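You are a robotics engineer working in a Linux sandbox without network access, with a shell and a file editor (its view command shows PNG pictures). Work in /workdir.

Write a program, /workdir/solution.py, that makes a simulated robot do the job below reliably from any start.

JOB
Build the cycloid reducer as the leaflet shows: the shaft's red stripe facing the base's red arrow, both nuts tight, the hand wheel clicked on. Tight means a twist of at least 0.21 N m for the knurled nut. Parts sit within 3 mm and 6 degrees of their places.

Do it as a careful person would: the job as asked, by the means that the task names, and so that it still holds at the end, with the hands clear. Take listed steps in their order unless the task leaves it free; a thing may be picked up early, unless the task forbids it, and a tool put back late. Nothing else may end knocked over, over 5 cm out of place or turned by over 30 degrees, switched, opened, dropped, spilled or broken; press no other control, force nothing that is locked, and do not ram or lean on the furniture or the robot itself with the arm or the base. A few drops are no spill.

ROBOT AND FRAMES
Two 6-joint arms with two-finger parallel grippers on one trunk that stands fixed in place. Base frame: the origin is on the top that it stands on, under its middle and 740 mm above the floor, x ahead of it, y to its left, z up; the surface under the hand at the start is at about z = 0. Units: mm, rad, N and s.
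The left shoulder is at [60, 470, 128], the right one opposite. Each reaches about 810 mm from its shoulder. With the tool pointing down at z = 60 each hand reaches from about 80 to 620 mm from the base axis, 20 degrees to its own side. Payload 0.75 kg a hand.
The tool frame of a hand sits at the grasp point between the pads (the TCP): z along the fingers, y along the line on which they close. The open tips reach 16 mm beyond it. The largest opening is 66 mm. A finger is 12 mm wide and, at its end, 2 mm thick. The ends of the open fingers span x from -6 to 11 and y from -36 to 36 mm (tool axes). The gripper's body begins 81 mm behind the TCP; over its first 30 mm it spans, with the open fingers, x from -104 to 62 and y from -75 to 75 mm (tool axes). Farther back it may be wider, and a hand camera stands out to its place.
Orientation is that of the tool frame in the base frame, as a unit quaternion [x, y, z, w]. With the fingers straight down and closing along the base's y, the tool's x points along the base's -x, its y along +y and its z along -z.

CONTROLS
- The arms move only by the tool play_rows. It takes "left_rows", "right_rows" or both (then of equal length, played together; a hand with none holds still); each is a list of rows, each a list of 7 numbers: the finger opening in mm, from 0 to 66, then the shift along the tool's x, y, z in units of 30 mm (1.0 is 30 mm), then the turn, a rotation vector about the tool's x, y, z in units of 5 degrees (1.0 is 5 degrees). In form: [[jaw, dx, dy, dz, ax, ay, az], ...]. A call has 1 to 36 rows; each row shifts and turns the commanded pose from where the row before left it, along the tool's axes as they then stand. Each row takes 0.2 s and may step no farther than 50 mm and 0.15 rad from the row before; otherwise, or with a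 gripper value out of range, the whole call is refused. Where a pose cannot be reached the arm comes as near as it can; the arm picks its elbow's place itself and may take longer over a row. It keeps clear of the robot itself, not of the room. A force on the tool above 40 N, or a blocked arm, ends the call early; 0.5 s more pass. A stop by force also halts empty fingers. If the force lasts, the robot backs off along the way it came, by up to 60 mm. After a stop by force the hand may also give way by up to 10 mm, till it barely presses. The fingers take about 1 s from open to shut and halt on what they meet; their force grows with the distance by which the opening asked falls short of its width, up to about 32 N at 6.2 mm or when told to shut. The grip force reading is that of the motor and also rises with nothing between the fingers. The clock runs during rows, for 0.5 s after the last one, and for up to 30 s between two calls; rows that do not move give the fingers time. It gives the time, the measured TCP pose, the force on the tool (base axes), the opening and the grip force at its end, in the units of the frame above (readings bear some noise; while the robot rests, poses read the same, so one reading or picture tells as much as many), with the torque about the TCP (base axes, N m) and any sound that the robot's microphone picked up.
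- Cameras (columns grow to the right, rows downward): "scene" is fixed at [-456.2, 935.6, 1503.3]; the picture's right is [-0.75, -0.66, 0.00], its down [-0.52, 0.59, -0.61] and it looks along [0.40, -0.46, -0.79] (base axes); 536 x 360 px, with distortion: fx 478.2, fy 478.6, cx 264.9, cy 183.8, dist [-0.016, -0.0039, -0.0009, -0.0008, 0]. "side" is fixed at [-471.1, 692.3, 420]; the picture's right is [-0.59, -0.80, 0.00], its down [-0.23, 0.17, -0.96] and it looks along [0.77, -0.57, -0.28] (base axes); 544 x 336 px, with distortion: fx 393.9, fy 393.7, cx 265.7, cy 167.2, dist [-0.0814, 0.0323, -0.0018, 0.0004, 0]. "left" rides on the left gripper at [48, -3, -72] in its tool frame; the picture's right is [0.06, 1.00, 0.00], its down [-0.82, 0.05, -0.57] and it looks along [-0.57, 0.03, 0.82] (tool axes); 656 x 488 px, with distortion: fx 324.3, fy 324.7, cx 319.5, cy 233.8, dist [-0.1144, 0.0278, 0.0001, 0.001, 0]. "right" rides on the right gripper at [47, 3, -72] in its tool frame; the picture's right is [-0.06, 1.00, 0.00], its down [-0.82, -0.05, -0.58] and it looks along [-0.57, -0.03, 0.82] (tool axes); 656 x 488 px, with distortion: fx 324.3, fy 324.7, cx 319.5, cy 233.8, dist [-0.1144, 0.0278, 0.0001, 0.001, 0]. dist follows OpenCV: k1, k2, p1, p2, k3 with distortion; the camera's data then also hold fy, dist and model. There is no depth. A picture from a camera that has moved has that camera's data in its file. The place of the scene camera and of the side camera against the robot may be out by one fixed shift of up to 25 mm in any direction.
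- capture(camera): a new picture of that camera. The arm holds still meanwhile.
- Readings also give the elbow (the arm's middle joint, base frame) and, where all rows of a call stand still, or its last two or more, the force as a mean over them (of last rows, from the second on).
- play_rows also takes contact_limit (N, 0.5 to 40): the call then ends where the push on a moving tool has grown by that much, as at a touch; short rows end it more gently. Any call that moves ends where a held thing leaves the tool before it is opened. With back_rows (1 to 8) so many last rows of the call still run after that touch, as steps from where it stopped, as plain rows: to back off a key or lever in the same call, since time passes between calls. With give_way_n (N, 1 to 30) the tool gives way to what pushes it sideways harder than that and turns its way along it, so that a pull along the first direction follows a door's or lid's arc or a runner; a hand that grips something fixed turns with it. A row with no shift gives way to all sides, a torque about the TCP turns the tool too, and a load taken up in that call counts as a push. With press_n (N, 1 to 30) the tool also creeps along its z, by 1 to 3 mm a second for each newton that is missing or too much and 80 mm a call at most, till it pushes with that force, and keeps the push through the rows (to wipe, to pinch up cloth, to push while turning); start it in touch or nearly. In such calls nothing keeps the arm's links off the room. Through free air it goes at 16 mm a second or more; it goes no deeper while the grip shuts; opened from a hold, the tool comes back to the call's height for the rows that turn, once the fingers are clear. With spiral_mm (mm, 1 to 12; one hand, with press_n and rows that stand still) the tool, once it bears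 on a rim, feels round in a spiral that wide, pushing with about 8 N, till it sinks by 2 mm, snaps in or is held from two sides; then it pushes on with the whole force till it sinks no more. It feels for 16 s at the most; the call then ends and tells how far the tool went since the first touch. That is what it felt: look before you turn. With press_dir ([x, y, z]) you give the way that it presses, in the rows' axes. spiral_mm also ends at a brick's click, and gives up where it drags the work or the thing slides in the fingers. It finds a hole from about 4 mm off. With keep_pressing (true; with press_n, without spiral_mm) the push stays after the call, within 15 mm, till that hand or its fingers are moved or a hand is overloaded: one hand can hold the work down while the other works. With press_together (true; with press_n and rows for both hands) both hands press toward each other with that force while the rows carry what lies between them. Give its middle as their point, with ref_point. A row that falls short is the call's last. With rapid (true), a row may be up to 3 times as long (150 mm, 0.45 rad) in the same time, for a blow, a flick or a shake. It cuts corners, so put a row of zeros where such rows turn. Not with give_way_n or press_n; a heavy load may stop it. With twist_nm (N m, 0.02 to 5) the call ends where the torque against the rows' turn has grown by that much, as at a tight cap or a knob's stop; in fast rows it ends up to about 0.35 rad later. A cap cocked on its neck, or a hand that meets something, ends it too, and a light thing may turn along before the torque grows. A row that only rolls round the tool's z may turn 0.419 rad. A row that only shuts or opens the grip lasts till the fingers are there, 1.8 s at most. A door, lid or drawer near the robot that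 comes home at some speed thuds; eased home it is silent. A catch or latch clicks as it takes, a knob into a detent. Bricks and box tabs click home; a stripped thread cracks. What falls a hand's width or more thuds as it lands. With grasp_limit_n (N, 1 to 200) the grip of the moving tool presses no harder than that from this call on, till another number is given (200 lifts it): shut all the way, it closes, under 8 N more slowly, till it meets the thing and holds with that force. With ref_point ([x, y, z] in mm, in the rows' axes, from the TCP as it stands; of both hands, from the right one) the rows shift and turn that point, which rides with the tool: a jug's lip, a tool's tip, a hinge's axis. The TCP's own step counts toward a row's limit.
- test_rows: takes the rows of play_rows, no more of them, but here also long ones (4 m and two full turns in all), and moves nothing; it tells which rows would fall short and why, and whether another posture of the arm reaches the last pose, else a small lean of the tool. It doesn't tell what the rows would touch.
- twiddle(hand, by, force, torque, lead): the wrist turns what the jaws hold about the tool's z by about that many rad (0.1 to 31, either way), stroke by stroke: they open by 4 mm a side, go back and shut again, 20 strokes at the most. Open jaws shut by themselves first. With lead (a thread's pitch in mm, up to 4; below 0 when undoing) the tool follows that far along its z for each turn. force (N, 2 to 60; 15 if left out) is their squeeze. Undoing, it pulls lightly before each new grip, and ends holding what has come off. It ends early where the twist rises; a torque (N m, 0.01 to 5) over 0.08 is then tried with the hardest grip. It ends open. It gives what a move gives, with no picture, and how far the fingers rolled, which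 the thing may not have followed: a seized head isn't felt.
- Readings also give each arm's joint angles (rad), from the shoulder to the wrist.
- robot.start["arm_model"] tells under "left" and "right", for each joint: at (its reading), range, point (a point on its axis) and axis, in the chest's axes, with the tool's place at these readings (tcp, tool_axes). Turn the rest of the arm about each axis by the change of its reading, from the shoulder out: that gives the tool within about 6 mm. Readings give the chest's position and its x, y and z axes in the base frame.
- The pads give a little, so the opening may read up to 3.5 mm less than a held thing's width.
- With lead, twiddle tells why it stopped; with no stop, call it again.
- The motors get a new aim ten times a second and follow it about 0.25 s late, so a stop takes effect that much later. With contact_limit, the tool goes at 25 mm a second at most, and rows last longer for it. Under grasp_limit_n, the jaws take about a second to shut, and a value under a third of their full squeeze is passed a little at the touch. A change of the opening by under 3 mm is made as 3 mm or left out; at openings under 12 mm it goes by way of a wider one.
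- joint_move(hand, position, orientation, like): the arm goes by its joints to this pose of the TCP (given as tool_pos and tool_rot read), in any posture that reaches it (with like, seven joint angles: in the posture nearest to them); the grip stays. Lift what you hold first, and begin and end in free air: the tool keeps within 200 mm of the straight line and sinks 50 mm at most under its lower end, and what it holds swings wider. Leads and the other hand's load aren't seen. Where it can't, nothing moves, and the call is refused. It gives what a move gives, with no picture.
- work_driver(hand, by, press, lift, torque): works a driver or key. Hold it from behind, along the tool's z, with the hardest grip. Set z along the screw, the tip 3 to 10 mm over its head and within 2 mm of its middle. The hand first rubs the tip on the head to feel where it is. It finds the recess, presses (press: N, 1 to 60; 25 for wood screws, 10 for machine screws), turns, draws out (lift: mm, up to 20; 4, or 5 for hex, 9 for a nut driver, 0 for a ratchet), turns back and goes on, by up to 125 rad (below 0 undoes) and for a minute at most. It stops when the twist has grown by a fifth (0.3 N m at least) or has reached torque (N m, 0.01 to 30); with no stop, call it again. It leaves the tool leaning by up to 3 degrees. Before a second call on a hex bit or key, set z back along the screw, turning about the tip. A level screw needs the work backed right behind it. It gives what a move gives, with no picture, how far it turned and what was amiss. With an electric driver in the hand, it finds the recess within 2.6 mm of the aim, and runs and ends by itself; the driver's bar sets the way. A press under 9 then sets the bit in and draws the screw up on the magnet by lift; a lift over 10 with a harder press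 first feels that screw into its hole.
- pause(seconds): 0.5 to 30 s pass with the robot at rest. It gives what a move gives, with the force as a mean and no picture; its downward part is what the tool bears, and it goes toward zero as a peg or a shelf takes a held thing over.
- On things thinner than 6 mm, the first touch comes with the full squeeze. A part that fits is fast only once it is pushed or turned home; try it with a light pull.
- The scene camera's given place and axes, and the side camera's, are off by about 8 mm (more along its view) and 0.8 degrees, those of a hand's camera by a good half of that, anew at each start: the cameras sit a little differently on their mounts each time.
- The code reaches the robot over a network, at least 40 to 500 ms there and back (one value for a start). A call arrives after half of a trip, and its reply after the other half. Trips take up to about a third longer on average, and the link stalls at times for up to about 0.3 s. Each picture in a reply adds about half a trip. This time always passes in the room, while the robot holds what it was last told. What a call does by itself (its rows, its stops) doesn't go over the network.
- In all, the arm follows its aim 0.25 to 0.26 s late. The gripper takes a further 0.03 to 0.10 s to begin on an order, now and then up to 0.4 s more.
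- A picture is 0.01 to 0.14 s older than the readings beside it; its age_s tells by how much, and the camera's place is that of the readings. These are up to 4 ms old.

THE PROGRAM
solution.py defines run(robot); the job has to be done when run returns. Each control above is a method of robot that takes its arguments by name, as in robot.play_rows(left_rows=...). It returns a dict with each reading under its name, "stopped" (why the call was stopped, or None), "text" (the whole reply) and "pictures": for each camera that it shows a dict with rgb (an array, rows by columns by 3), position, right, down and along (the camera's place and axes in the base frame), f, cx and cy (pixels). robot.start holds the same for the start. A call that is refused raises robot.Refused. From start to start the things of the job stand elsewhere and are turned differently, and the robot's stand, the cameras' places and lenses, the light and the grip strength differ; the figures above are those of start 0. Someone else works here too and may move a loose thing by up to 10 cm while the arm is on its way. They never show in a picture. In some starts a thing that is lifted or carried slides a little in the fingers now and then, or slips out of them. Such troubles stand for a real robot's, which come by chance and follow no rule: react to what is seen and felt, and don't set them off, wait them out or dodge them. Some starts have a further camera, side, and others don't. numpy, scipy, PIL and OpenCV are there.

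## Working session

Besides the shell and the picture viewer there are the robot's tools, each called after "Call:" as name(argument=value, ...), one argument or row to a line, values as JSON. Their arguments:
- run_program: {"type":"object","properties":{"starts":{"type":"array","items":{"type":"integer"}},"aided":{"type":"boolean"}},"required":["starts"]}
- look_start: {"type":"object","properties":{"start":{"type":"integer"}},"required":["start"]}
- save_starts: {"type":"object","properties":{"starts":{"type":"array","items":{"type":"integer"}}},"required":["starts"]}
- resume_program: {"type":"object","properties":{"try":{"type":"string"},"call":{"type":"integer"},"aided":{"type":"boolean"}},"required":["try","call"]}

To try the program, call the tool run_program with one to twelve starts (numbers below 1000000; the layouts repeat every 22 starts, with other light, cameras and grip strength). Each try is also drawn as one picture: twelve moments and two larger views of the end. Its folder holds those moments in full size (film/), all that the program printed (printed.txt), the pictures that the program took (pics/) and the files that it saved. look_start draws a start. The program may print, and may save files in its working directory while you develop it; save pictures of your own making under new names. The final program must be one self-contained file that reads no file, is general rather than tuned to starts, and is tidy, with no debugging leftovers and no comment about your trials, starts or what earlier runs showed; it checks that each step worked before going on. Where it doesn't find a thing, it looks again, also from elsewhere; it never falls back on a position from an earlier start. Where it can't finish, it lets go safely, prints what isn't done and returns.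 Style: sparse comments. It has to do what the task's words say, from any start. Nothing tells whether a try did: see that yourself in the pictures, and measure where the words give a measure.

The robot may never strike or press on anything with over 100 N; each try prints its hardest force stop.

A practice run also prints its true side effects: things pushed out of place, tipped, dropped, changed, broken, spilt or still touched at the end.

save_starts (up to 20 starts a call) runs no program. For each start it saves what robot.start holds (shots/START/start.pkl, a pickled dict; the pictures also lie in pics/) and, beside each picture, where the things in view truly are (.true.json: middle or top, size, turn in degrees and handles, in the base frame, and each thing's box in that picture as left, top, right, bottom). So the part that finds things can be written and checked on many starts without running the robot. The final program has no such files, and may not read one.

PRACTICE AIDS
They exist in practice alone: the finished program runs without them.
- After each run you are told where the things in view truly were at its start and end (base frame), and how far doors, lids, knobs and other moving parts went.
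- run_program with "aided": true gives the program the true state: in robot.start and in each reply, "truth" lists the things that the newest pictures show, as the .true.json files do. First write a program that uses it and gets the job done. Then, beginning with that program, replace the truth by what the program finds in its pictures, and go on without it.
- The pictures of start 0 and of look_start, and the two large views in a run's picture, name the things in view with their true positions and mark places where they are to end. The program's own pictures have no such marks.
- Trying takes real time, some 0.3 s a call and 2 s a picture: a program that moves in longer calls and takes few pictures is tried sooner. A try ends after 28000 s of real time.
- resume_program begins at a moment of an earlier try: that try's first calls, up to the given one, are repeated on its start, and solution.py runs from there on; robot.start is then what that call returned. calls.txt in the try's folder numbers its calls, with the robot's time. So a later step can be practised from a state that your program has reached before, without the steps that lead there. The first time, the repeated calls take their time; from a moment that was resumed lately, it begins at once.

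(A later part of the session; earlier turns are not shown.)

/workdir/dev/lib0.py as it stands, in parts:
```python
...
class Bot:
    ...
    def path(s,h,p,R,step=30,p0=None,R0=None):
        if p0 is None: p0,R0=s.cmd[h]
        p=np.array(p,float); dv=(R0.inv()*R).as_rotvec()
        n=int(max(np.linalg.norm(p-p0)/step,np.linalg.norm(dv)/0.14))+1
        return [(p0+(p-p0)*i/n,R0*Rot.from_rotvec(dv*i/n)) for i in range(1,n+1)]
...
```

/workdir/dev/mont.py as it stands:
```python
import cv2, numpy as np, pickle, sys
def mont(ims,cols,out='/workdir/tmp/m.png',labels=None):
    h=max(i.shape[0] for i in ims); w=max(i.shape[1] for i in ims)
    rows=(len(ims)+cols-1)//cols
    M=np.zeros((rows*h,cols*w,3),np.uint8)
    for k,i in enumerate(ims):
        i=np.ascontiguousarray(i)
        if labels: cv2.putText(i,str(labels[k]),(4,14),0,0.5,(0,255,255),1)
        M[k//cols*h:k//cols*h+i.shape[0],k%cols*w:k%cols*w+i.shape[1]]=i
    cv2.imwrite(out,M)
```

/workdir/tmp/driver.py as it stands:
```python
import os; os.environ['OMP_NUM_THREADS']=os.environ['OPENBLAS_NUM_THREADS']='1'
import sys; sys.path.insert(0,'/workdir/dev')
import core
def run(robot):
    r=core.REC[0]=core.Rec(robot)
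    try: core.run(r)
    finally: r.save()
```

```bash
cd /workdir; cat runs/029_start163/notes.txt | cut -c1-150; cat runs/029_start163/calls.txt | tail -20
```

```text
[0] pick bar right off [-1.14  2.65] merit 0.67 lean 0.0 z 11.53
[1]   held [-0.41  0.01 -1.19  0.29  0.06 -0.33] 0.86 108
[1]   base [-0.81 -0.57 -0.69 -0.28 -0.38 -0.78] 0.57 175
[1]   foot [  3.47  -2.23 117.79] [0.6, -0.3, -0.1]
[1]   held [ 0.02  0.03  0.07 -0.07  0.07 -0.03] 0.9 108
[1]   base [-0.31  0.34  0.86  0.33  0.04  0.46] 0.5 266
[1]   foot [ 4.68 -2.02 90.56] [0.6, -0.3, -0.1]
[1]   held [-0.04 -0.01  0.13  0.08  3.36 -0.03] 0.78 109
[1]   base [0.08 0.55 1.23 0.12 0.18 0.33] 0.59 266
[1]   foot [ 0.39 -1.76 82.49] [0.6, -0.3, -0.1]
[2]   held [-0.01 -0.04  0.02 -0.04  0.08 -0.01] 0.91 108
[2]   base [ 1.09 -0.02 -0.14 -0.03 -0.03 -0.03] 0.57 266
[2]   foot [ 0.39 -1.74 82.45] [7.4, 17.4, 3.4]
[6]   held [ 0.05 -0.01 -0.07 -0.35  5.77 -0.31] 0.85 108
[6]   base [ 0.01 -0.03 -0.01  0.38 -0.29 -0.34] 0.62 224
[6]   foot [ 0.46 -2.44 88.53] [2.2, 9.0, -4.1]
[7]     settle [ 1.29 -0.58] -4.78 [-0.37 -0.1  -0.03]
[8]     settle [ 0.5  -1.61] -3.88 [-0.19 -0.01  0.07]
[9]     settle [-0.15 -0.96] -2.19 [-0.03 -0.16  0.19]
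[10]     settle [ 0.71 -0.79] -2.4 [ 0.16 -0.27 -0.08]
[11]     settle [-0.87 -2.14] -1.19 [-0.46 -0.12  0.27]
[12]     settle [-0.04 -0.35] -0.3 [ 0.06 -0.15  0.09]
[14]   held [ 0.07  0.03  0.   -0.12  0.01  0.02] 0.85 108
[14]   base [ 0.04 -0.03 -0.1   0.02 -0.04 -0.02] 0.62 251
[14]   foot [ 0.73 -0.46 80.55] [5.0, 12.5, 0.4]
[14]   height 81.17
[16]   held [-0.02 -0.01  0.03  0.05 -0.06  0.08] 0.57 108
[16]   base [-0.74 -0.18 -0.11 -0.5   0.75  0.45] 0.52 366
[16]   foot [-1.02  0.08 61.42] [5.7, 15.3, 5.4]
348 715.8 s play_rows
349 715.9 s capture
350 718.0 s pause
351 718.7 s capture
352 719.7 s joint_move
353 721.3 s play_rows
354 723.1 s play_rows
355 723.2 s capture
356 725.0 s play_rows
357 726.4 s play_rows
358 727.8 s play_rows
359 729.2 s play_rows
360 730.6 s play_rows
361 732.0 s play_rows
362 734.3 s play_rows
363 734.4 s capture
364 737.1 s play_rows
365 737.2 s capture
366 739.7 s play_rows
367 741.3 s play_rows
```

```bash
cd /workdir && export OMP_NUM_THREADS=1 OPENBLAS_NUM_THREADS=1 && (python dev/dry.py 9 > tmp/d0.txt 2>&1 &  python dev/dry.py 4 > tmp/d1.txt 2>&1; wait); cat tmp/d0.txt tmp/d1.txt | cut -c1-330; rm -rf tmp/src030; cp -r src tmp/src030; cp tmp/driver.py solution.py; df -h /workdir | tail -1; du -sh runs
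```

```text
A nut is tightened to 0.36 N m.
A nut is tightened to 0.36 N m.
9 ok calls 451 pics 107 sim 879 cpu 52 relays 2 tilted 5 worst 20.95876493260704 []
A nut is tightened to 0.36 N m.
A nut is tightened to 0.36 N m.
4 ok calls 463 pics 111 sim 877 cpu 37 relays 3 tilted 4 worst 13.19286787416599 []
/dev/vda        252G   13G   69G  16% /
9.9G	runs
```

Call:
run_program(
  starts=[166,167,168,169,170,171,172,173,174,175,180,185],
)

```text
start 166: the program ran to its end; ended at 1334 s after 543 calls; force stops 0; side effects: none; picture: runs/030_start166/film.png
truly, at the start (base frame, mm): reducer base middle [249.0, -6.0, 44.0], turned -86.0 degrees; ball bearing middle [121.0, -53.0, 9.0], turned 20.0 degrees; cam shaft middle [377.0, 94.0, 44.0], turned -85.0 degrees; brass roller middle [31.0, -65.0, 9.0], turned -84.0 degrees; brass roller middle [289.0, -415.0, 9.0], turned 66.0 degrees; brass roller middle [278.0, -359.0, 9.0], turned -126.0 degrees; brass roller middle [358.0, -45.0, 9.0], turned -84.0 degrees; brass roller middle [436.0, -242.0, 9.0], turned -30.0 degrees; brass roller middle [385.0, 6.0, 9.0], turned -30.0 degrees; brass roller middle [149.0, -172.0, 9.0], turned -62.0 degrees; brass roller middle [-13.0, -93.0, 9.0], turned 53.0 degrees; cam bush middle [177.0, 313.0, 12.0], turned -31.0 degrees; lobed disc middle [270.0, 288.0, 12.0], turned -171.0 degrees; spacer tube middle [94.0, 71.0, 24.0], turned 83.0 degrees; spacer tube middle [220.0, 366.0, 24.0], turned -15.0 degrees; bridge bar middle [340.0, -260.0, 17.0], turned -90.0 degrees
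truly, at the end (base frame, mm): reducer base middle [249.0, -6.0, 44.0], turned -86.0 degrees; ball bearing middle [255.0, -6.0, 23.0], turned 35.0 degrees; cam shaft middle [252.0, -6.0, 60.0], turned -86.0 degrees; brass roller middle [221.0, -44.0, 41.0], turned 29.0 degrees; brass roller middle [217.0, 28.0, 41.0], turned 133.0 degrees; brass roller middle [205.0, -9.0, 41.0], turned -118.0 degrees; brass roller middle [258.0, -56.0, 41.0], turned -75.0 degrees; brass roller middle [292.0, -39.0, 41.0], turned 43.0 degrees; brass roller middle [288.0, 31.0, 41.0], turned -32.0 degrees; brass roller middle [304.0, -3.0, 41.0], turned -91.0 degrees; brass roller middle [251.0, 44.0, 41.0], turned 28.0 degrees; cam bush middle [251.0, -6.0, 47.0], turned -41.0 degrees; lobed disc middle [251.0, -8.0, 47.0], turned 170.0 degrees; spacer tube middle [260.0, -86.0, 38.0], turned 52.0 degrees; spacer tube middle [250.0, 74.0, 38.0], turned -52.0 degrees; bridge bar middle [255.0, -6.0, 67.0], turned -86.0 degrees
Trying again: the roller was missed.
Trying again: the roller is not where it was.
A nut is tightened to 0.44 N m.
A nut is tightened to 0.35 N m.
The reducer is built: nuts tight, wheel clicked on.

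start 167: the program ran to its end; ended at 1048 s after 501 calls; force stops 0; side effects: none; picture: runs/030_start167/film.png
truly, at the start (base frame, mm): reducer base middle [272.0, 94.0, 44.0], turned -97.0 degrees; ball bearing middle [270.0, 265.0, 9.0], turned 21.0 degrees; cam shaft middle [55.0, 212.0, 44.0], turned 0.0 degrees; brass roller middle [138.0, 173.0, 9.0], turned 131.0 degrees; brass roller middle [286.0, -265.0, 9.0], turned 86.0 degrees; brass roller middle [311.0, -300.0, 9.0], turned 80.0 degrees; brass roller middle [402.0, -128.0, 9.0], turned 72.0 degrees; brass roller middle [434.0, -94.0, 9.0], turned 108.0 degrees; brass roller middle [192.0, -45.0, 9.0], turned 166.0 degrees; brass roller middle [149.0, -142.0, 9.0], turned 36.0 degrees; brass roller middle [277.0, -39.0, 9.0], turned -71.0 degrees; cam bush middle [154.0, 282.0, 12.0], turned 62.0 degrees; lobed disc middle [283.0, 376.0, 12.0], turned -171.0 degrees; spacer tube middle [337.0, 468.0, 24.0], turned -153.0 degrees; spacer tube middle [429.0, 351.0, 24.0], turned 56.0 degrees; bridge bar middle [340.0, -160.0, 17.0], turned -90.0 degrees
truly, at the end (base frame, mm): reducer base middle [273.0, 94.0, 44.0], turned -98.0 degrees; ball bearing middle [278.0, 93.0, 23.0], turned 9.0 degrees; cam shaft middle [275.0, 94.0, 60.0], turned -99.0 degrees; brass roller middle [248.0, 133.0, 41.0], turned 142.0 degrees; brass roller middle [239.0, 63.0, 41.0], turned 115.0 degrees; brass roller middle [229.0, 100.0, 41.0], turned -94.0 degrees; brass roller middle [309.0, 53.0, 41.0], turned 94.0 degrees; brass roller middle [271.0, 44.0, 41.0], turned -20.0 degrees; brass roller middle [286.0, 142.0, 41.0], turned 179.0 degrees; brass roller middle [319.0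, 123.0, 41.0], turned 74.0 degrees; brass roller middle [328.0, 86.0, 41.0], turned 164.0 degrees; cam bush middle [275.0, 94.0, 47.0], turned 64.0 degrees; lobed disc middle [275.0, 92.0, 47.0], turned 159.0 degrees; spacer tube middle [290.0, 172.0, 38.0], turned 154.0 degrees; spacer tube middle [267.0, 14.0, 38.0], turned 11.0 degrees; bridge bar middle [278.0, 93.0, 67.0], turned -98.0 degrees
A nut is tightened to 0.35 N m.
A nut is tightened to 0.36 N m.
The reducer is built: nuts tight, wheel clicked on.

start 168: the program ran to its end; ended at 1068 s after 502 calls; force stops 1, the hardest at 40 N; side effects: none; picture: runs/030_start168/film.png
truly, at the start (base frame, mm): reducer base middle [190.0, 116.0, 44.0], turned -123.0 degrees; ball bearing middle [452.0, 93.0, 9.0], turned -64.0 degrees; cam shaft middle [-8.0, 330.0, 44.0], turned -105.0 degrees; brass roller middle [71.0, -61.0, 9.0], turned 75.0 degrees; brass roller middle [137.0, -305.0, 9.0], turned -124.0 degrees; brass roller middle [416.0, -301.0, 9.0], turned 122.0 degrees; brass roller middle [260.0, -98.0, 9.0], turned 140.0 degrees; brass roller middle [175.0, -346.0, 9.0], turned -54.0 degrees; brass roller middle [128.0, -235.0, 9.0], turned 0.0 degrees; brass roller middle [170.0, -133.0, 9.0], turned -12.0 degrees; brass roller middle [377.0, 41.0, 9.0], turned 42.0 degrees; cam bush middle [110.0, 335.0, 12.0], turned 124.0 degrees; lobed disc middle [254.0, 574.0, 12.0], turned -36.0 degrees; spacer tube middle [280.0, 295.0, 24.0], turned 82.0 degrees; bridge bar middle [340.0, -160.0, 17.0], turned -90.0 degrees; flanged guide middle [219.0, 408.0, 11.0], turned 0.0 degrees
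truly, at the end (base frame, mm): reducer base middle [190.0, 117.0, 44.0], turned -123.0 degrees; ball bearing middle [195.0, 113.0, 23.0], turned -86.0 degrees; cam shaft middle [192.0, 115.0, 60.0], turned -122.0 degrees; brass roller middle [244.0, 123.0, 41.0], turned 37.0 degrees; brass roller middle [205.0, 65.0, 41.0], turned 98.0 degrees; brass roller middle [146.0, 103.0, 41.0], turned -177.0 degrees; brass roller middle [184.0, 163.0, 41.0], turned 149.0 degrees; brass roller middle [237.0, 86.0, 41.0], turned -3.0 degrees; brass roller middle [153.0, 141.0, 41.0], turned -2.0 degrees; brass roller middle [222.0, 155.0, 41.0], turned -11.0 degrees; lobed disc middle [193.0, 114.0, 47.0], turned -122.0 degrees; spacer tube middle [151.0, 46.0, 38.0], turned 32.0 degrees; bridge bar middle [195.0, 114.0, 67.0], turned -123.0 degrees; flanged guide middle [195.0, 113.0, 73.0], turned -51.0 degrees; knurled nut middle [238.0, 180.0, 80.0], turned -176.0 degrees; knurled nut middle [151.0, 46.0, 80.0], turned -96.0 degrees
A nut is tightened to 0.35 N m.
A nut is tightened to 0.37 N m.
The reducer is built: nuts tight, wheel clicked on.

start 169: the program ran to its end; ended at 1217 s after 566 calls; force stops 0; side effects: none; picture: runs/030_start169/film.png
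truly, at the start (base frame, mm): reducer base middle [238.0, -34.0, 44.0], turned 91.0 degrees; ball bearing middle [371.0, 72.0, 9.0], turned 176.0 degrees; cam shaft middle [271.0, 239.0, 44.0], turned 91.0 degrees; brass roller middle [316.0, -462.0, 9.0], turned 97.0 degrees; brass roller middle [202.0, -293.0, 9.0], turned -115.0 degrees; brass roller middle [261.0, -439.0, 9.0], turned 139.0 degrees; brass roller middle [-7.0, -336.0, 9.0], turned -93.0 degrees; brass roller middle [162.0, -367.0, 9.0], turned 143.0 degrees; brass roller middle [206.0, 103.0, 9.0], turned 27.0 degrees; brass roller middle [69.0, -51.0, 9.0], turned -45.0 degrees; brass roller middle [361.0, -110.0, 9.0], turned 22.0 degrees; cam bush middle [191.0, -204.0, 12.0], turned 170.0 degrees; lobed disc middle [74.0, 229.0, 12.0], turned 119.0 degrees; spacer tube middle [214.0, 196.0, 24.0], turned 94.0 degrees; spacer tube middle [304.0, 398.0, 24.0], turned -96.0 degrees; bridge bar middle [340.0, -260.0, 17.0], turned -90.0 degrees
truly, at the end (base frame, mm): reducer base middle [238.0, -34.0, 44.0], turned 91.0 degrees; ball bearing middle [232.0, -35.0, 23.0], turned 161.0 degrees; cam shaft middle [235.0, -35.0, 60.0], turned 91.0 degrees; brass roller middle [231.0, 16.0, 41.0], turned -175.0 degrees; brass roller middle [197.0, -71.0, 41.0], turned -102.0 degrees; brass roller middle [267.0, 2.0, 41.0], turned -157.0 degrees; brass roller middle [182.0, -36.0, 41.0], turned -125.0 degrees; brass roller middle [268.0, -69.0, 41.0], turned 130.0 degrees; brass roller middle [195.0, 0.0, 41.0], turned 35.0 degrees; brass roller middle [282.0, -33.0, 41.0], turned 4.0 degrees; brass roller middle [233.0, -85.0, 41.0], turned 24.0 degrees; cam bush middle [235.0, -35.0, 47.0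], turned 180.0 degrees; lobed disc middle [236.0, -36.0, 47.0], turned -117.0 degrees; spacer tube middle [234.0, -115.0, 38.0], turned 92.0 degrees; spacer tube middle [230.0, 46.0, 38.0], turned -146.0 degrees; bridge bar middle [232.0, -34.0, 67.0], turned -89.0 degrees
A nut is tightened to 0.42 N m.
A nut is tightened to 0.39 N m.
The reducer is built: nuts tight, wheel clicked on.

start 170: the program ran to its end; ended at 1123 s after 540 calls; force stops 0; side effects: none; picture: runs/030_start170/film.png
truly, at the start (base frame, mm): reducer base middle [246.0, 16.0, 44.0], turned -90.0 degrees; ball bearing middle [93.0, 166.0, 9.0], turned -84.0 degrees; cam shaft middle [244.0, 447.0, 44.0], turned 158.0 degrees; brass roller middle [225.0, -423.0, 9.0], turned 9.0 degrees; brass roller middle [183.0, -360.0, 9.0], turned 111.0 degrees; brass roller middle [292.0, -536.0, 9.0], turned -118.0 degrees; brass roller middle [263.0, -149.0, 9.0], turned -91.0 degrees; brass roller middle [417.0, -52.0, 9.0], turned 41.0 degrees; brass roller middle [101.0, 49.0, 9.0], turned -27.0 degrees; brass roller middle [326.0, -445.0, 9.0], turned 29.0 degrees; brass roller middle [155.0, -244.0, 9.0], turned 152.0 degrees; cam bush middle [200.0, -134.0, 12.0], turned 37.0 degrees; lobed disc middle [403.0, 303.0, 12.0], turned -156.0 degrees; spacer tube middle [422.0, 19.0, 24.0], turned 16.0 degrees; spacer tube middle [384.0, 74.0, 24.0], turned 73.0 degrees; bridge bar middle [340.0, -260.0, 17.0], turned -90.0 degrees
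truly, at the end (base frame, mm): reducer base middle [246.0, 15.0, 44.0], turned -90.0 degrees; ball bearing middle [252.0, 16.0, 23.0], turned -95.0 degrees; brass roller middle [252.0, -34.0, 41.0], turned 58.0 degrees; brass roller middle [287.0, 51.0, 41.0], turned -70.0 degrees; brass roller middle [216.0, 51.0, 41.0], turned -21.0 degrees; brass roller middle [217.0, -20.0, 41.0], turned -90.0 degrees; brass roller middle [302.0, 16.0, 41.0], turned 63.0 degrees; brass roller middle [252.0, 66.0, 41.0], turned -62.0 degrees; brass roller middle [287.0, -20.0, 41.0], turned 130.0 degrees; brass roller middle [202.0, 16.0, 41.0], turned 127.0 degrees; cam bush middle [250.0, 16.0, 47.0], turned 33.0 degrees; lobed disc middle [250.0, 14.0, 47.0], turned 167.0 degrees; spacer tube middle [252.0, -64.0, 38.0], turned -3.0 degrees; spacer tube middle [252.0, 95.0, 38.0], turned 53.0 degrees; bridge bar middle [252.0, 16.0, 67.0], turned -90.0 degrees; flanged guide middle [253.0, 16.0, 73.0], turned -33.0 degrees
Trying again: the left arm was stopped on its way: stopped in row 5 (left hand): the held thing left the tool; the commanded pose is now the measured one.
Trying again: the bearing is not where it was.
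A nut is tightened to 0.35 N m.
A nut is tightened to 0.35 N m.
The reducer is built: nuts tight, wheel clicked on.

start 171: the program ran to its end; ended at 1308 s after 558 calls; force stops 0; side effects: none; picture: runs/030_start171/film.png
truly, at the start (base frame, mm): reducer base middle [283.0, -124.0, 44.0], turned -95.0 degrees; ball bearing middle [143.0, 24.0, 9.0], turned -121.0 degrees; cam shaft middle [424.0, 265.0, 44.0], turned 114.0 degrees; brass roller middle [86.0, -13.0, 9.0], turned -178.0 degrees; brass roller middle [385.0, -256.0, 9.0], turned -120.0 degrees; brass roller middle [405.0, -133.0, 9.0], turned -41.0 degrees; brass roller middle [409.0, -206.0, 9.0], turned 66.0 degrees; brass roller middle [116.0, -278.0, 9.0], turned 0.0 degrees; brass roller middle [262.0, -502.0, 9.0], turned 69.0 degrees; brass roller middle [59.0, -346.0, 9.0], turned 130.0 degrees; brass roller middle [270.0, -465.0, 9.0], turned -148.0 degrees; cam bush middle [512.0, 159.0, 12.0], turned 10.0 degrees; lobed disc middle [309.0, 176.0, 12.0], turned -146.0 degrees; spacer tube middle [144.0, 163.0, 24.0], turned 61.0 degrees; spacer tube middle [98.0, 102.0, 24.0], turned -96.0 degrees; bridge bar middle [340.0, -360.0, 17.0], turned -90.0 degrees
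truly, at the end (base frame, mm): reducer base middle [283.0, -125.0, 44.0], turned -95.0 degrees; ball bearing middle [289.0, -125.0, 23.0], turned -141.0 degrees; cam shaft middle [286.0, -125.0, 60.0], turned -95.0 degrees; brass roller middle [257.0, -87.0, 41.0], turned -159.0 degrees; brass roller middle [293.0, -75.0, 41.0], turned -79.0 degrees; brass roller middle [285.0, -175.0, 41.0], turned -25.0 degrees; brass roller middle [339.0, -130.0, 41.0], turned 83.0 degrees; brass roller middle [327.0, -93.0, 41.0], turned -25.0 degrees; brass roller middle [250.0, -158.0, 41.0], turned 139.0 degrees; brass roller middle [239.0, -121.0, 41.0], turned -117.0 degrees; cam bush middle [286.0, -126.0, 47.0], turned -57.0 degrees; lobed disc middle [285.0, -127.0, 47.0], turned 161.0 degrees; spacer tube middle [296.0, -46.0, 38.0], turned 70.0 degrees; spacer tube middle [282.0, -205.0, 38.0], turned -142.0 degrees; bridge bar middle [288.0, -126.0, 67.0], turned -95.0 degrees; flanged guide middle [289.0, -126.0, 73.0], turned 163.0 degrees
A nut is tightened to 0.35 N m.
A nut is tightened to 0.35 N m.
The reducer is built: nuts tight, wheel clicked on.

start 172: the program ran to its end; ended at 1204 s after 527 calls; force stops 0; side effects: none; picture: runs/030_start172/film.png
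truly, at the start (base frame, mm): reducer base middle [345.0, -23.0, 44.0], turned -73.0 degrees; ball bearing middle [440.0, 149.0, 9.0], turned 76.0 degrees; cam shaft middle [82.0, 331.0, 44.0], turned -21.0 degrees; brass roller middle [59.0, -318.0, 9.0], turned -51.0 degrees; brass roller middle [190.0, -259.0, 9.0], turned 155.0 degrees; brass roller middle [221.0, -58.0, 9.0], turned -20.0 degrees; brass roller middle [435.0, -173.0, 9.0], turned 5.0 degrees; brass roller middle [246.0, -507.0, 9.0], turned 105.0 degrees; brass roller middle [216.0, 125.0, 9.0], turned 167.0 degrees; brass roller middle [268.0, -338.0, 9.0], turned 96.0 degrees; brass roller middle [162.0, 17.0, 9.0], turned -90.0 degrees; cam bush middle [284.0, 393.0, 12.0], turned 156.0 degrees; lobed disc middle [356.0, 295.0, 12.0], turned -160.0 degrees; spacer tube middle [215.0, -113.0, 24.0], turned -77.0 degrees; spacer tube middle [222.0, 412.0, 24.0], turned -122.0 degrees; bridge bar middle [340.0, -260.0, 17.0], turned -90.0 degrees
truly, at the end (base frame, mm): reducer base middle [345.0, -23.0, 44.0], turned -73.0 degrees; ball bearing middle [351.0, -21.0, 23.0], turned 70.0 degrees; cam shaft middle [349.0, -22.0, 60.0], turned -72.0 degrees; brass roller middle [399.0, -7.0, 41.0], turned 39.0 degrees; brass roller middle [395.0, -45.0, 41.0], turned 123.0 degrees; brass roller middle [303.0, -36.0, 41.0], turned -45.0 degrees; brass roller middle [366.0, -69.0, 41.0], turned 42.0 degrees; brass roller middle [306.0, 2.0, 41.0], turned -134.0 degrees; brass roller middle [336.0, 27.0, 41.0], turned 168.0 degrees; brass roller middle [328.0, -66.0, 41.0], turned 124.0 degrees; brass roller middle [374.0, 23.0, 41.0], turned 52.0 degrees; cam bush middle [348.0, -22.0,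 47.0], turned 108.0 degrees; lobed disc middle [348.0, -23.0, 47.0], turned -178.0 degrees; spacer tube middle [375.0, -98.0, 38.0], turned -75.0 degrees; spacer tube middle [328.0, 55.0, 38.0], turned -164.0 degrees; bridge bar middle [351.0, -21.0, 67.0], turned 107.0 degrees
A nut is tightened to 0.37 N m.
A nut is tightened to 0.38 N m.
The reducer is built: nuts tight, wheel clicked on.

start 173: the program ran to its end; ended at 1268 s after 472 calls; force stops 0; side effects: none; picture: runs/030_start173/film.png
truly, at the start (base frame, mm): reducer base middle [263.0, -16.0, 44.0], turned -90.0 degrees; ball bearing middle [382.0, -16.0, 9.0], turned -127.0 degrees; cam shaft middle [390.0, 266.0, 44.0], turned -62.0 degrees; brass roller middle [173.0, -192.0, 9.0], turned 100.0 degrees; brass roller middle [222.0, -150.0, 9.0], turned 152.0 degrees; brass roller middle [224.0, -244.0, 9.0], turned -35.0 degrees; brass roller middle [85.0, -194.0, 9.0], turned 32.0 degrees; brass roller middle [411.0, -303.0, 9.0], turned -135.0 degrees; brass roller middle [162.0, -372.0, 9.0], turned -105.0 degrees; brass roller middle [214.0, -421.0, 9.0], turned 32.0 degrees; brass roller middle [461.0, -157.0, 9.0], turned -91.0 degrees; cam bush middle [53.0, 123.0, 12.0], turned 115.0 degrees; lobed disc middle [290.0, 358.0, 12.0], turned 118.0 degrees; spacer tube middle [94.0, -14.0, 24.0], turned 11.0 degrees; spacer tube middle [378.0, 92.0, 24.0], turned -144.0 degrees; bridge bar middle [340.0, -260.0, 17.0], turned -90.0 degrees
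truly, at the end (base frame, mm): reducer base middle [263.0, -16.0, 44.0], turned -90.0 degrees; ball bearing middle [269.0, -16.0, 23.0], turned 11.0 degrees; cam shaft middle [266.0, -16.0, 60.0], turned -91.0 degrees; brass roller middle [319.0, -16.0, 41.0], turned 91.0 degrees; brass roller middle [234.0, 20.0, 41.0], turned -179.0 degrees; brass roller middle [219.0, -15.0, 41.0], turned -60.0 degrees; brass roller middle [234.0, -51.0, 41.0], turned 7.0 degrees; brass roller middle [305.0, 20.0, 41.0], turned 178.0 degrees; brass roller middle [304.0, -51.0, 41.0], turned -36.0 degrees; lobed disc middle [265.0, -15.0, 47.0], turned 63.0 degrees; spacer tube middle [269.0, -95.0, 38.0], turned 26.0 degrees; spacer tube middle [270.0, 64.0, 38.0], turned -147.0 degrees; bridge bar middle [269.0, -15.0, 67.0], turned -90.0 degrees; flanged guide middle [270.0, -16.0, 73.0], turned 11.0 degrees; knurled nut middle [269.0, 64.0, 80.0], turned 76.0 degrees; knurled nut middle [269.0, -96.0, 80.0], turned 155.0 degrees
A nut is tightened to 0.39 N m.
A nut is tightened to 0.35 N m.
The reducer is built: nuts tight, wheel clicked on.

start 174: the program ran to its end; ended at 1064 s after 507 calls; force stops 0; side effects: none; picture: runs/030_start174/film.png
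truly, at the start (base frame, mm): reducer base middle [278.0, -92.0, 44.0], turned -95.0 degrees; ball bearing middle [451.0, -96.0, 9.0], turned 31.0 degrees; cam shaft middle [409.0, -35.0, 44.0], turned 84.0 degrees; brass roller middle [440.0, -381.0, 9.0], turned 148.0 degrees; brass roller middle [131.0, -91.0, 9.0], turned -27.0 degrees; brass roller middle [395.0, -112.0, 9.0], turned 82.0 degrees; brass roller middle [256.0, -471.0, 9.0], turned -37.0 degrees; brass roller middle [175.0, -478.0, 9.0], turned 34.0 degrees; brass roller middle [266.0, -405.0, 9.0], turned 73.0 degrees; brass roller middle [61.0, -124.0, 9.0], turned -118.0 degrees; brass roller middle [383.0, -441.0, 9.0], turned 129.0 degrees; cam bush middle [441.0, 27.0, 12.0], turned -14.0 degrees; lobed disc middle [324.0, 415.0, 12.0], turned -161.0 degrees; spacer tube middle [163.0, -28.0, 24.0], turned -102.0 degrees; spacer tube middle [450.0, 95.0, 24.0], turned -166.0 degrees; bridge bar middle [340.0, -360.0, 17.0], turned -90.0 degrees
truly, at the end (base frame, mm): reducer base middle [278.0, -92.0, 44.0], turned -95.0 degrees; ball bearing middle [284.0, -93.0, 23.0], turned 48.0 degrees; cam shaft middle [281.0, -92.0, 60.0], turned -96.0 degrees; brass roller middle [322.0, -61.0, 41.0], turned -171.0 degrees; brass roller middle [334.0, -97.0, 41.0], turned -57.0 degrees; brass roller middle [289.0, -43.0, 41.0], turned 113.0 degrees; brass roller middle [245.0, -125.0, 41.0], turned 24.0 degrees; brass roller middle [316.0, -131.0, 41.0], turned 131.0 degrees; brass roller middle [279.0, -143.0, 41.0], turned 114.0 degrees; brass roller middle [234.0, -88.0, 41.0], turned -160.0 degrees; brass roller middle [252.0, -54.0, 41.0], turned -148.0 degrees; cam bush middle [280.0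, -93.0, 47.0], turned -6.0 degrees; lobed disc middle [280.0, -94.0, 47.0], turned 159.0 degrees; spacer tube middle [276.0, -172.0, 38.0], turned -118.0 degrees; spacer tube middle [291.0, -13.0, 38.0], turned -41.0 degrees; bridge bar middle [283.0, -92.0, 67.0], turned -95.0 degrees
A nut is tightened to 0.35 N m.
A nut is tightened to 0.35 N m.
The reducer is built: nuts tight, wheel clicked on.

start 175: the program ran to its end; ended at 1117 s after 493 calls; force stops 1, the hardest at 40 N; side effects: none; picture: runs/030_start175/film.png
truly, at the start (base frame, mm): reducer base middle [316.0, -99.0, 44.0], turned -56.0 degrees; ball bearing middle [114.0, -237.0, 9.0], turned -86.0 degrees; cam shaft middle [370.0, 168.0, 44.0], turned 1.0 degrees; brass roller middle [210.0, -488.0, 9.0], turned -11.0 degrees; brass roller middle [252.0, -411.0, 9.0], turned -92.0 degrees; brass roller middle [277.0, -533.0, 9.0], turned -167.0 degrees; brass roller middle [468.0, -131.0, 9.0], turned 111.0 degrees; brass roller middle [176.0, -218.0, 9.0], turned 26.0 degrees; brass roller middle [436.0, -478.0, 9.0], turned -106.0 degrees; brass roller middle [262.0, -278.0, 9.0], turned -40.0 degrees; brass roller middle [480.0, -372.0, 9.0], turned -131.0 degrees; cam bush middle [173.0, 132.0, 12.0], turned 142.0 degrees; lobed disc middle [227.0, 386.0, 12.0], turned 115.0 degrees; spacer tube middle [280.0, 51.0, 24.0], turned 80.0 degrees; spacer tube middle [248.0, 176.0, 24.0], turned 42.0 degrees; bridge bar middle [340.0, -360.0, 17.0], turned -90.0 degrees
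truly, at the end (base frame, mm): reducer base middle [316.0, -99.0, 44.0], turned -56.0 degrees; ball bearing middle [321.0, -96.0, 23.0], turned -101.0 degrees; cam shaft middle [318.0, -97.0, 60.0], turned -57.0 degrees; brass roller middle [272.0, -86.0, 41.0], turned 79.0 degrees; brass roller middle [370.0, -106.0, 41.0], turned -71.0 degrees; brass roller middle [349.0, -137.0, 41.0], turned -54.0 degrees; brass roller middle [311.0, -145.0, 41.0], turned 104.0 degrees; brass roller middle [293.0, -54.0, 41.0], turned 80.0 degrees; brass roller middle [279.0, -124.0, 41.0], turned -47.0 degrees; brass roller middle [331.0, -46.0, 41.0], turned -26.0 degrees; brass roller middle [363.0, -68.0, 41.0], turned -62.0 degrees; cam bush middle [318.0, -97.0, 47.0], turned 105.0 degrees; lobed disc middle [319.0, -98.0, 47.0], turned -158.0 degrees; spacer tube middle [366.0, -162.0, 38.0], turned -103.0 degrees; spacer tube middle [276.0, -30.0, 38.0], turned 18.0 degrees; bridge bar middle [321.0, -96.0, 67.0], turned -56.0 degrees
A nut is tightened to 0.40 N m.
A nut is tightened to 0.36 N m.
Trying again: the wheel is not where it was.
The reducer is built: nuts tight, wheel clicked on.

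start 180: the program ran to its end; ended at 1317 s after 519 calls; force stops 0; side effects: none; picture: runs/030_start180/film.png
truly, at the start (base frame, mm): reducer base middle [250.0, -145.0, 44.0], turned 180.0 degrees; ball bearing middle [398.0, -46.0, 9.0], turned -139.0 degrees; cam shaft middle [440.0, 145.0, 44.0], turned 169.0 degrees; brass roller middle [394.0, -231.0, 9.0], turned -164.0 degrees; brass roller middle [498.0, -435.0, 9.0], turned 6.0 degrees; brass roller middle [104.0, -169.0, 9.0], turned 52.0 degrees; brass roller middle [230.0, -303.0, 9.0], turned -168.0 degrees; brass roller middle [342.0, -13.0, 9.0], turned -75.0 degrees; brass roller middle [175.0, -363.0, 9.0], turned -118.0 degrees; brass roller middle [112.0, -229.0, 9.0], turned -77.0 degrees; brass roller middle [267.0, -350.0, 9.0], turned 29.0 degrees; cam bush middle [393.0, -100.0, 12.0], turned -12.0 degrees; lobed disc middle [39.0, 231.0, 12.0], turned 74.0 degrees; spacer tube middle [284.0, 261.0, 24.0], turned 7.0 degrees; spacer tube middle [274.0, 103.0, 24.0], turned 134.0 degrees; bridge bar middle [340.0, -360.0, 17.0], turned -90.0 degrees
truly, at the end (base frame, mm): reducer base middle [250.0, -146.0, 44.0], turned -180.0 degrees; ball bearing middle [250.0, -152.0, 23.0], turned -123.0 degrees; cam shaft middle [250.0, -149.0, 60.0], turned -179.0 degrees; brass roller middle [214.0, -187.0, 41.0], turned -134.0 degrees; brass roller middle [249.0, -102.0, 41.0], turned 68.0 degrees; brass roller middle [285.0, -117.0, 41.0], turned 13.0 degrees; brass roller middle [300.0, -152.0, 41.0], turned 155.0 degrees; brass roller middle [285.0, -187.0, 41.0], turned -131.0 degrees; brass roller middle [214.0, -116.0, 41.0], turned -99.0 degrees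; brass roller middle [200.0, -152.0, 41.0], turned -128.0 degrees; brass roller middle [250.0, -202.0, 41.0], turned 53.0 degrees; cam bush middle [250.0, -150.0, 47.0], turned 1.0 degrees; lobed disc middle [250.0, -151.0, 47.0], turned 179.0 degrees; spacer tube middle [330.0, -152.0, 38.0], turned -25.0 degrees; spacer tube middle [170.0, -152.0, 38.0], turned 129.0 degrees; bridge bar middle [250.0, -152.0, 67.0], turned 180.0 degrees
A nut is tightened to 0.39 N m.
A nut is tightened to 0.38 N m.
The reducer is built: nuts tight, wheel clicked on.

start 185: the program ran to its end; ended at 1246 s after 528 calls; force stops 2, the hardest at 40 N; side effects: none; picture: runs/030_start185/film.png
truly, at the start (base frame, mm): reducer base middle [270.0, 97.0, 44.0], turned -94.0 degrees; ball bearing middle [68.0, 319.0, 9.0], turned -166.0 degrees; cam shaft middle [300.0, 312.0, 44.0], turned -71.0 degrees; brass roller middle [167.0, 174.0, 9.0], turned 4.0 degrees; brass roller middle [259.0, -105.0, 9.0], turned 144.0 degrees; brass roller middle [103.0, -1.0, 9.0], turned 149.0 degrees; brass roller middle [426.0, 52.0, 9.0], turned 162.0 degrees; brass roller middle [79.0, -354.0, 9.0], turned -173.0 degrees; brass roller middle [68.0, -139.0, 9.0], turned 172.0 degrees; brass roller middle [153.0, -260.0, 9.0], turned 77.0 degrees; brass roller middle [132.0, -208.0, 9.0], turned -108.0 degrees; cam bush middle [152.0, -69.0, 12.0], turned 166.0 degrees; lobed disc middle [410.0, 446.0, 12.0], turned -179.0 degrees; spacer tube middle [123.0, 235.0, 24.0], turned 49.0 degrees; spacer tube middle [205.0, 342.0, 24.0], turned -156.0 degrees; bridge bar middle [340.0, -160.0, 17.0], turned -90.0 degrees
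truly, at the end (base frame, mm): reducer base middle [270.0, 96.0, 44.0], turned -94.0 degrees; ball bearing middle [276.0, 96.0, 23.0], turned 179.0 degrees; cam shaft middle [273.0, 96.0, 60.0], turned -94.0 degrees; brass roller middle [243.0, 134.0, 41.0], turned 18.0 degrees; brass roller middle [239.0, 63.0, 41.0], turned 154.0 degrees; brass roller middle [327.0, 92.0, 41.0], turned 125.0 degrees; brass roller middle [280.0, 146.0, 41.0], turned 4.0 degrees; brass roller middle [314.0, 129.0, 41.0], turned -132.0 degrees; brass roller middle [309.0, 58.0, 41.0], turned 147.0 degrees; brass roller middle [273.0, 46.0, 41.0], turned -68.0 degrees; brass roller middle [226.0, 99.0, 41.0], turned 42.0 degrees; cam bush middle [273.0, 96.0, 47.0], turned -178.0 degrees; lobed disc middle [272.0, 96.0, 47.0], turned 113.0 degrees; spacer tube middle [282.0, 176.0, 38.0], turned 71.0 degrees; spacer tube middle [271.0, 16.0, 38.0], turned -173.0 degrees; bridge bar middle [276.0, 96.0, 67.0], turned -94.0 degrees
A nut is tightened to 0.35 N m.
A nut is tightened to 0.38 N m.
The reducer is built: nuts tight, wheel clicked on.
```

```bash
cd /workdir; for d in runs/030_*; do echo "== $d"; grep -E "BLOCKED|HIGH|TROUBLE|REPLAN|base again|stray\?|rescue|push |landed" $d/notes.txt | cut -c1-170; done; python - <<'EOF'
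import cv2,glob,sys,numpy as np; sys.path.insert(0,'/workdir/dev')
from mont import mont
import pickle,re
ims=[];L=[]
for d in sorted(glob.glob('/workdir/runs/030_*')):
    f=sorted(glob.glob(d+'/pics/*.png'),key=lambda f:int(f.split('/')[-1].split('_')[0]))[-1]
    im=cv2.imread(f)[60:380,170:490]; ims.append((255*(im/255.)**.7).astype('uint8')); L.append(d[-3:])
mont(ims,4,labels=L)
EOF
```

```text
== runs/030_start166
[82]   BLOCKED at 49.5
[95] TROUBLE the roller was missed
[123]   BLOCKED at 49.5
[157] TROUBLE the roller is not where it was
[195]   BLOCKED at 49.5
[355]   STILL BLOCKED at 88
[384]   BLOCKED at 72
== runs/030_start167
[113]   BLOCKED at 49.5
[149]   BLOCKED at 49.5
[351]   BLOCKED at 88
[422]   BLOCKED at 88
== runs/030_start168
[122]   BLOCKED at 49.5
[140]   BLOCKED at 49.5
[301]   STILL BLOCKED at 88
[308]   STILL BLOCKED at 88
[435]   BLOCKED at 88
== runs/030_start169
[336]   BLOCKED at 104.0
[350]   BLOCKED at 72
[352]   STILL BLOCKED at 72
[367]   STILL BLOCKED at 72
[398]   BLOCKED at 88
[400]   STILL BLOCKED at 88
== runs/030_start170
[40] TROUBLE the left arm was stopped on its way: stopped in row 5 (left hand): the held thing left the tool; the commanded pose is now the measured one
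[45] TROUBLE the bearing is not where it was
[134]   BLOCKED at 49.5
[190]   BLOCKED at 49.5
[314]   BLOCKED at 88
== runs/030_start171
[88]   BLOCKED at 49.5
[156]   BLOCKED at 49.5
[421]   BLOCKED at 88
== runs/030_start172
[133]   BLOCKED at 49.5
[209]   BLOCKED at 49.5
== runs/030_start173
[104]   BLOCKED at 49.5
[185]   BLOCKED at 49.5
[207]   BLOCKED at 59.5
== runs/030_start174
[159]   BLOCKED at 49.5
[185] REPLAN
[301]   BLOCKED at 88
[349]   BLOCKED at 104.0
== runs/030_start175
[130]   BLOCKED at 49.5
[147]   BLOCKED at 49.5
[197]   BLOCKED at 49.5
[327]   BLOCKED at 104.0
[458] TROUBLE the wheel is not where it was
== runs/030_start180
[92]   BLOCKED at 49.5
[125]   BLOCKED at 49.5
[173]   BLOCKED at 49.5
== runs/030_start185
[113]   BLOCKED at 49.5
[130]   BLOCKED at 49.5
[178]   BLOCKED at 49.5
[275]   BLOCKED at 88
[377]   BLOCKED at 88
```

View /workdir/tmp/m.png

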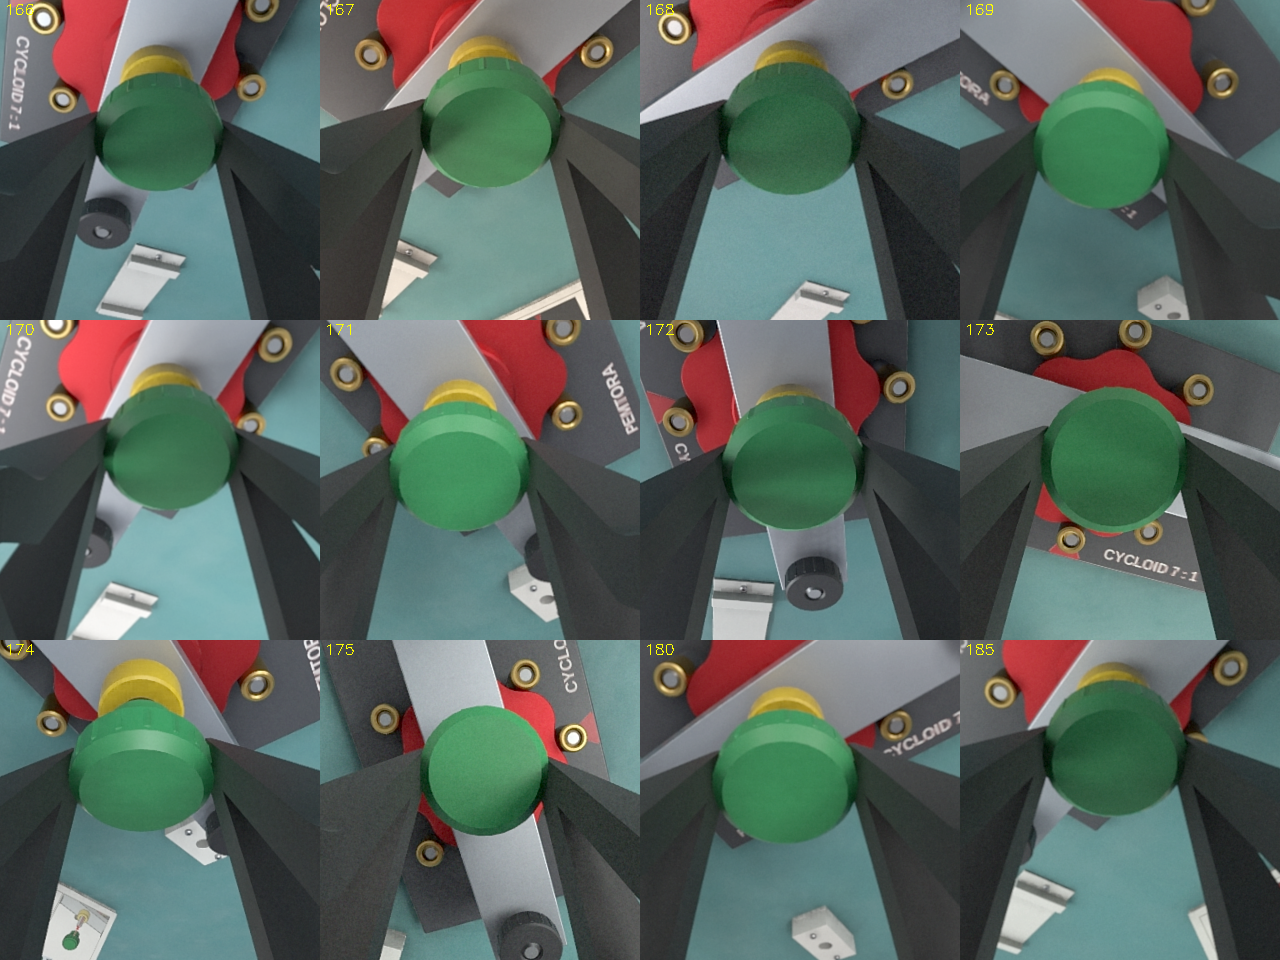

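```bash
cd /workdir; ls; wc -l src/*; ls runs 2>/dev/null | tail -5; ls tmp | head -80
```

```text
dev
pics
runs
shots
solution.py
src
start0
tmp
   101 src/00_geom.py
   258 src/10_vision.py
   137 src/20_parts.py
   272 src/30_arm.py
   104 src/40_find.py
   192 src/41_spot.py
   218 src/50_plan.py
   228 src/60_cell.py
   272 src/70_hold.py
   295 src/80_job.py
  2077 total
030_start173
030_start174
030_start175
030_start180
030_start185
__pycache__
a.py
a1.py
a10.py
a11.py
a12.py
a13.py
a14.py
a15.py
a16.py
a17.py
a18.py
a19.py
a2.py
a20.py
a21.py
a22.py
a23.py
a24.py
a25.py
a26.py
a27.py
a28.py
a29.py
a3.py
a30.py
a4.py
a5.py
a6.py
a7.py
a8.py
a9.py
all.py
b.py
b1.py
b2.py
b3.py
b4.py
b5.py
basefits.pkl
basefits2.pkl
c.py
cal9.pkl
cover.py
d.py
d0.txt
d1.txt
d2.txt
dbg10.py
dbg8.py
driver.py
drops.py
dry.txt
e.py
e1.py
e10.py
e11.py
e2.py
e3.py
e4.py
e5.py
e6.py
e7.py
e8.py
e9.py
ed.py
ev.py
f.py
final.py
final026.py
fr.pkl
fr.py
fr2.py
fr3.py
g.py
guard.py
guardD.pkl
h.py
i.py
j.py
```

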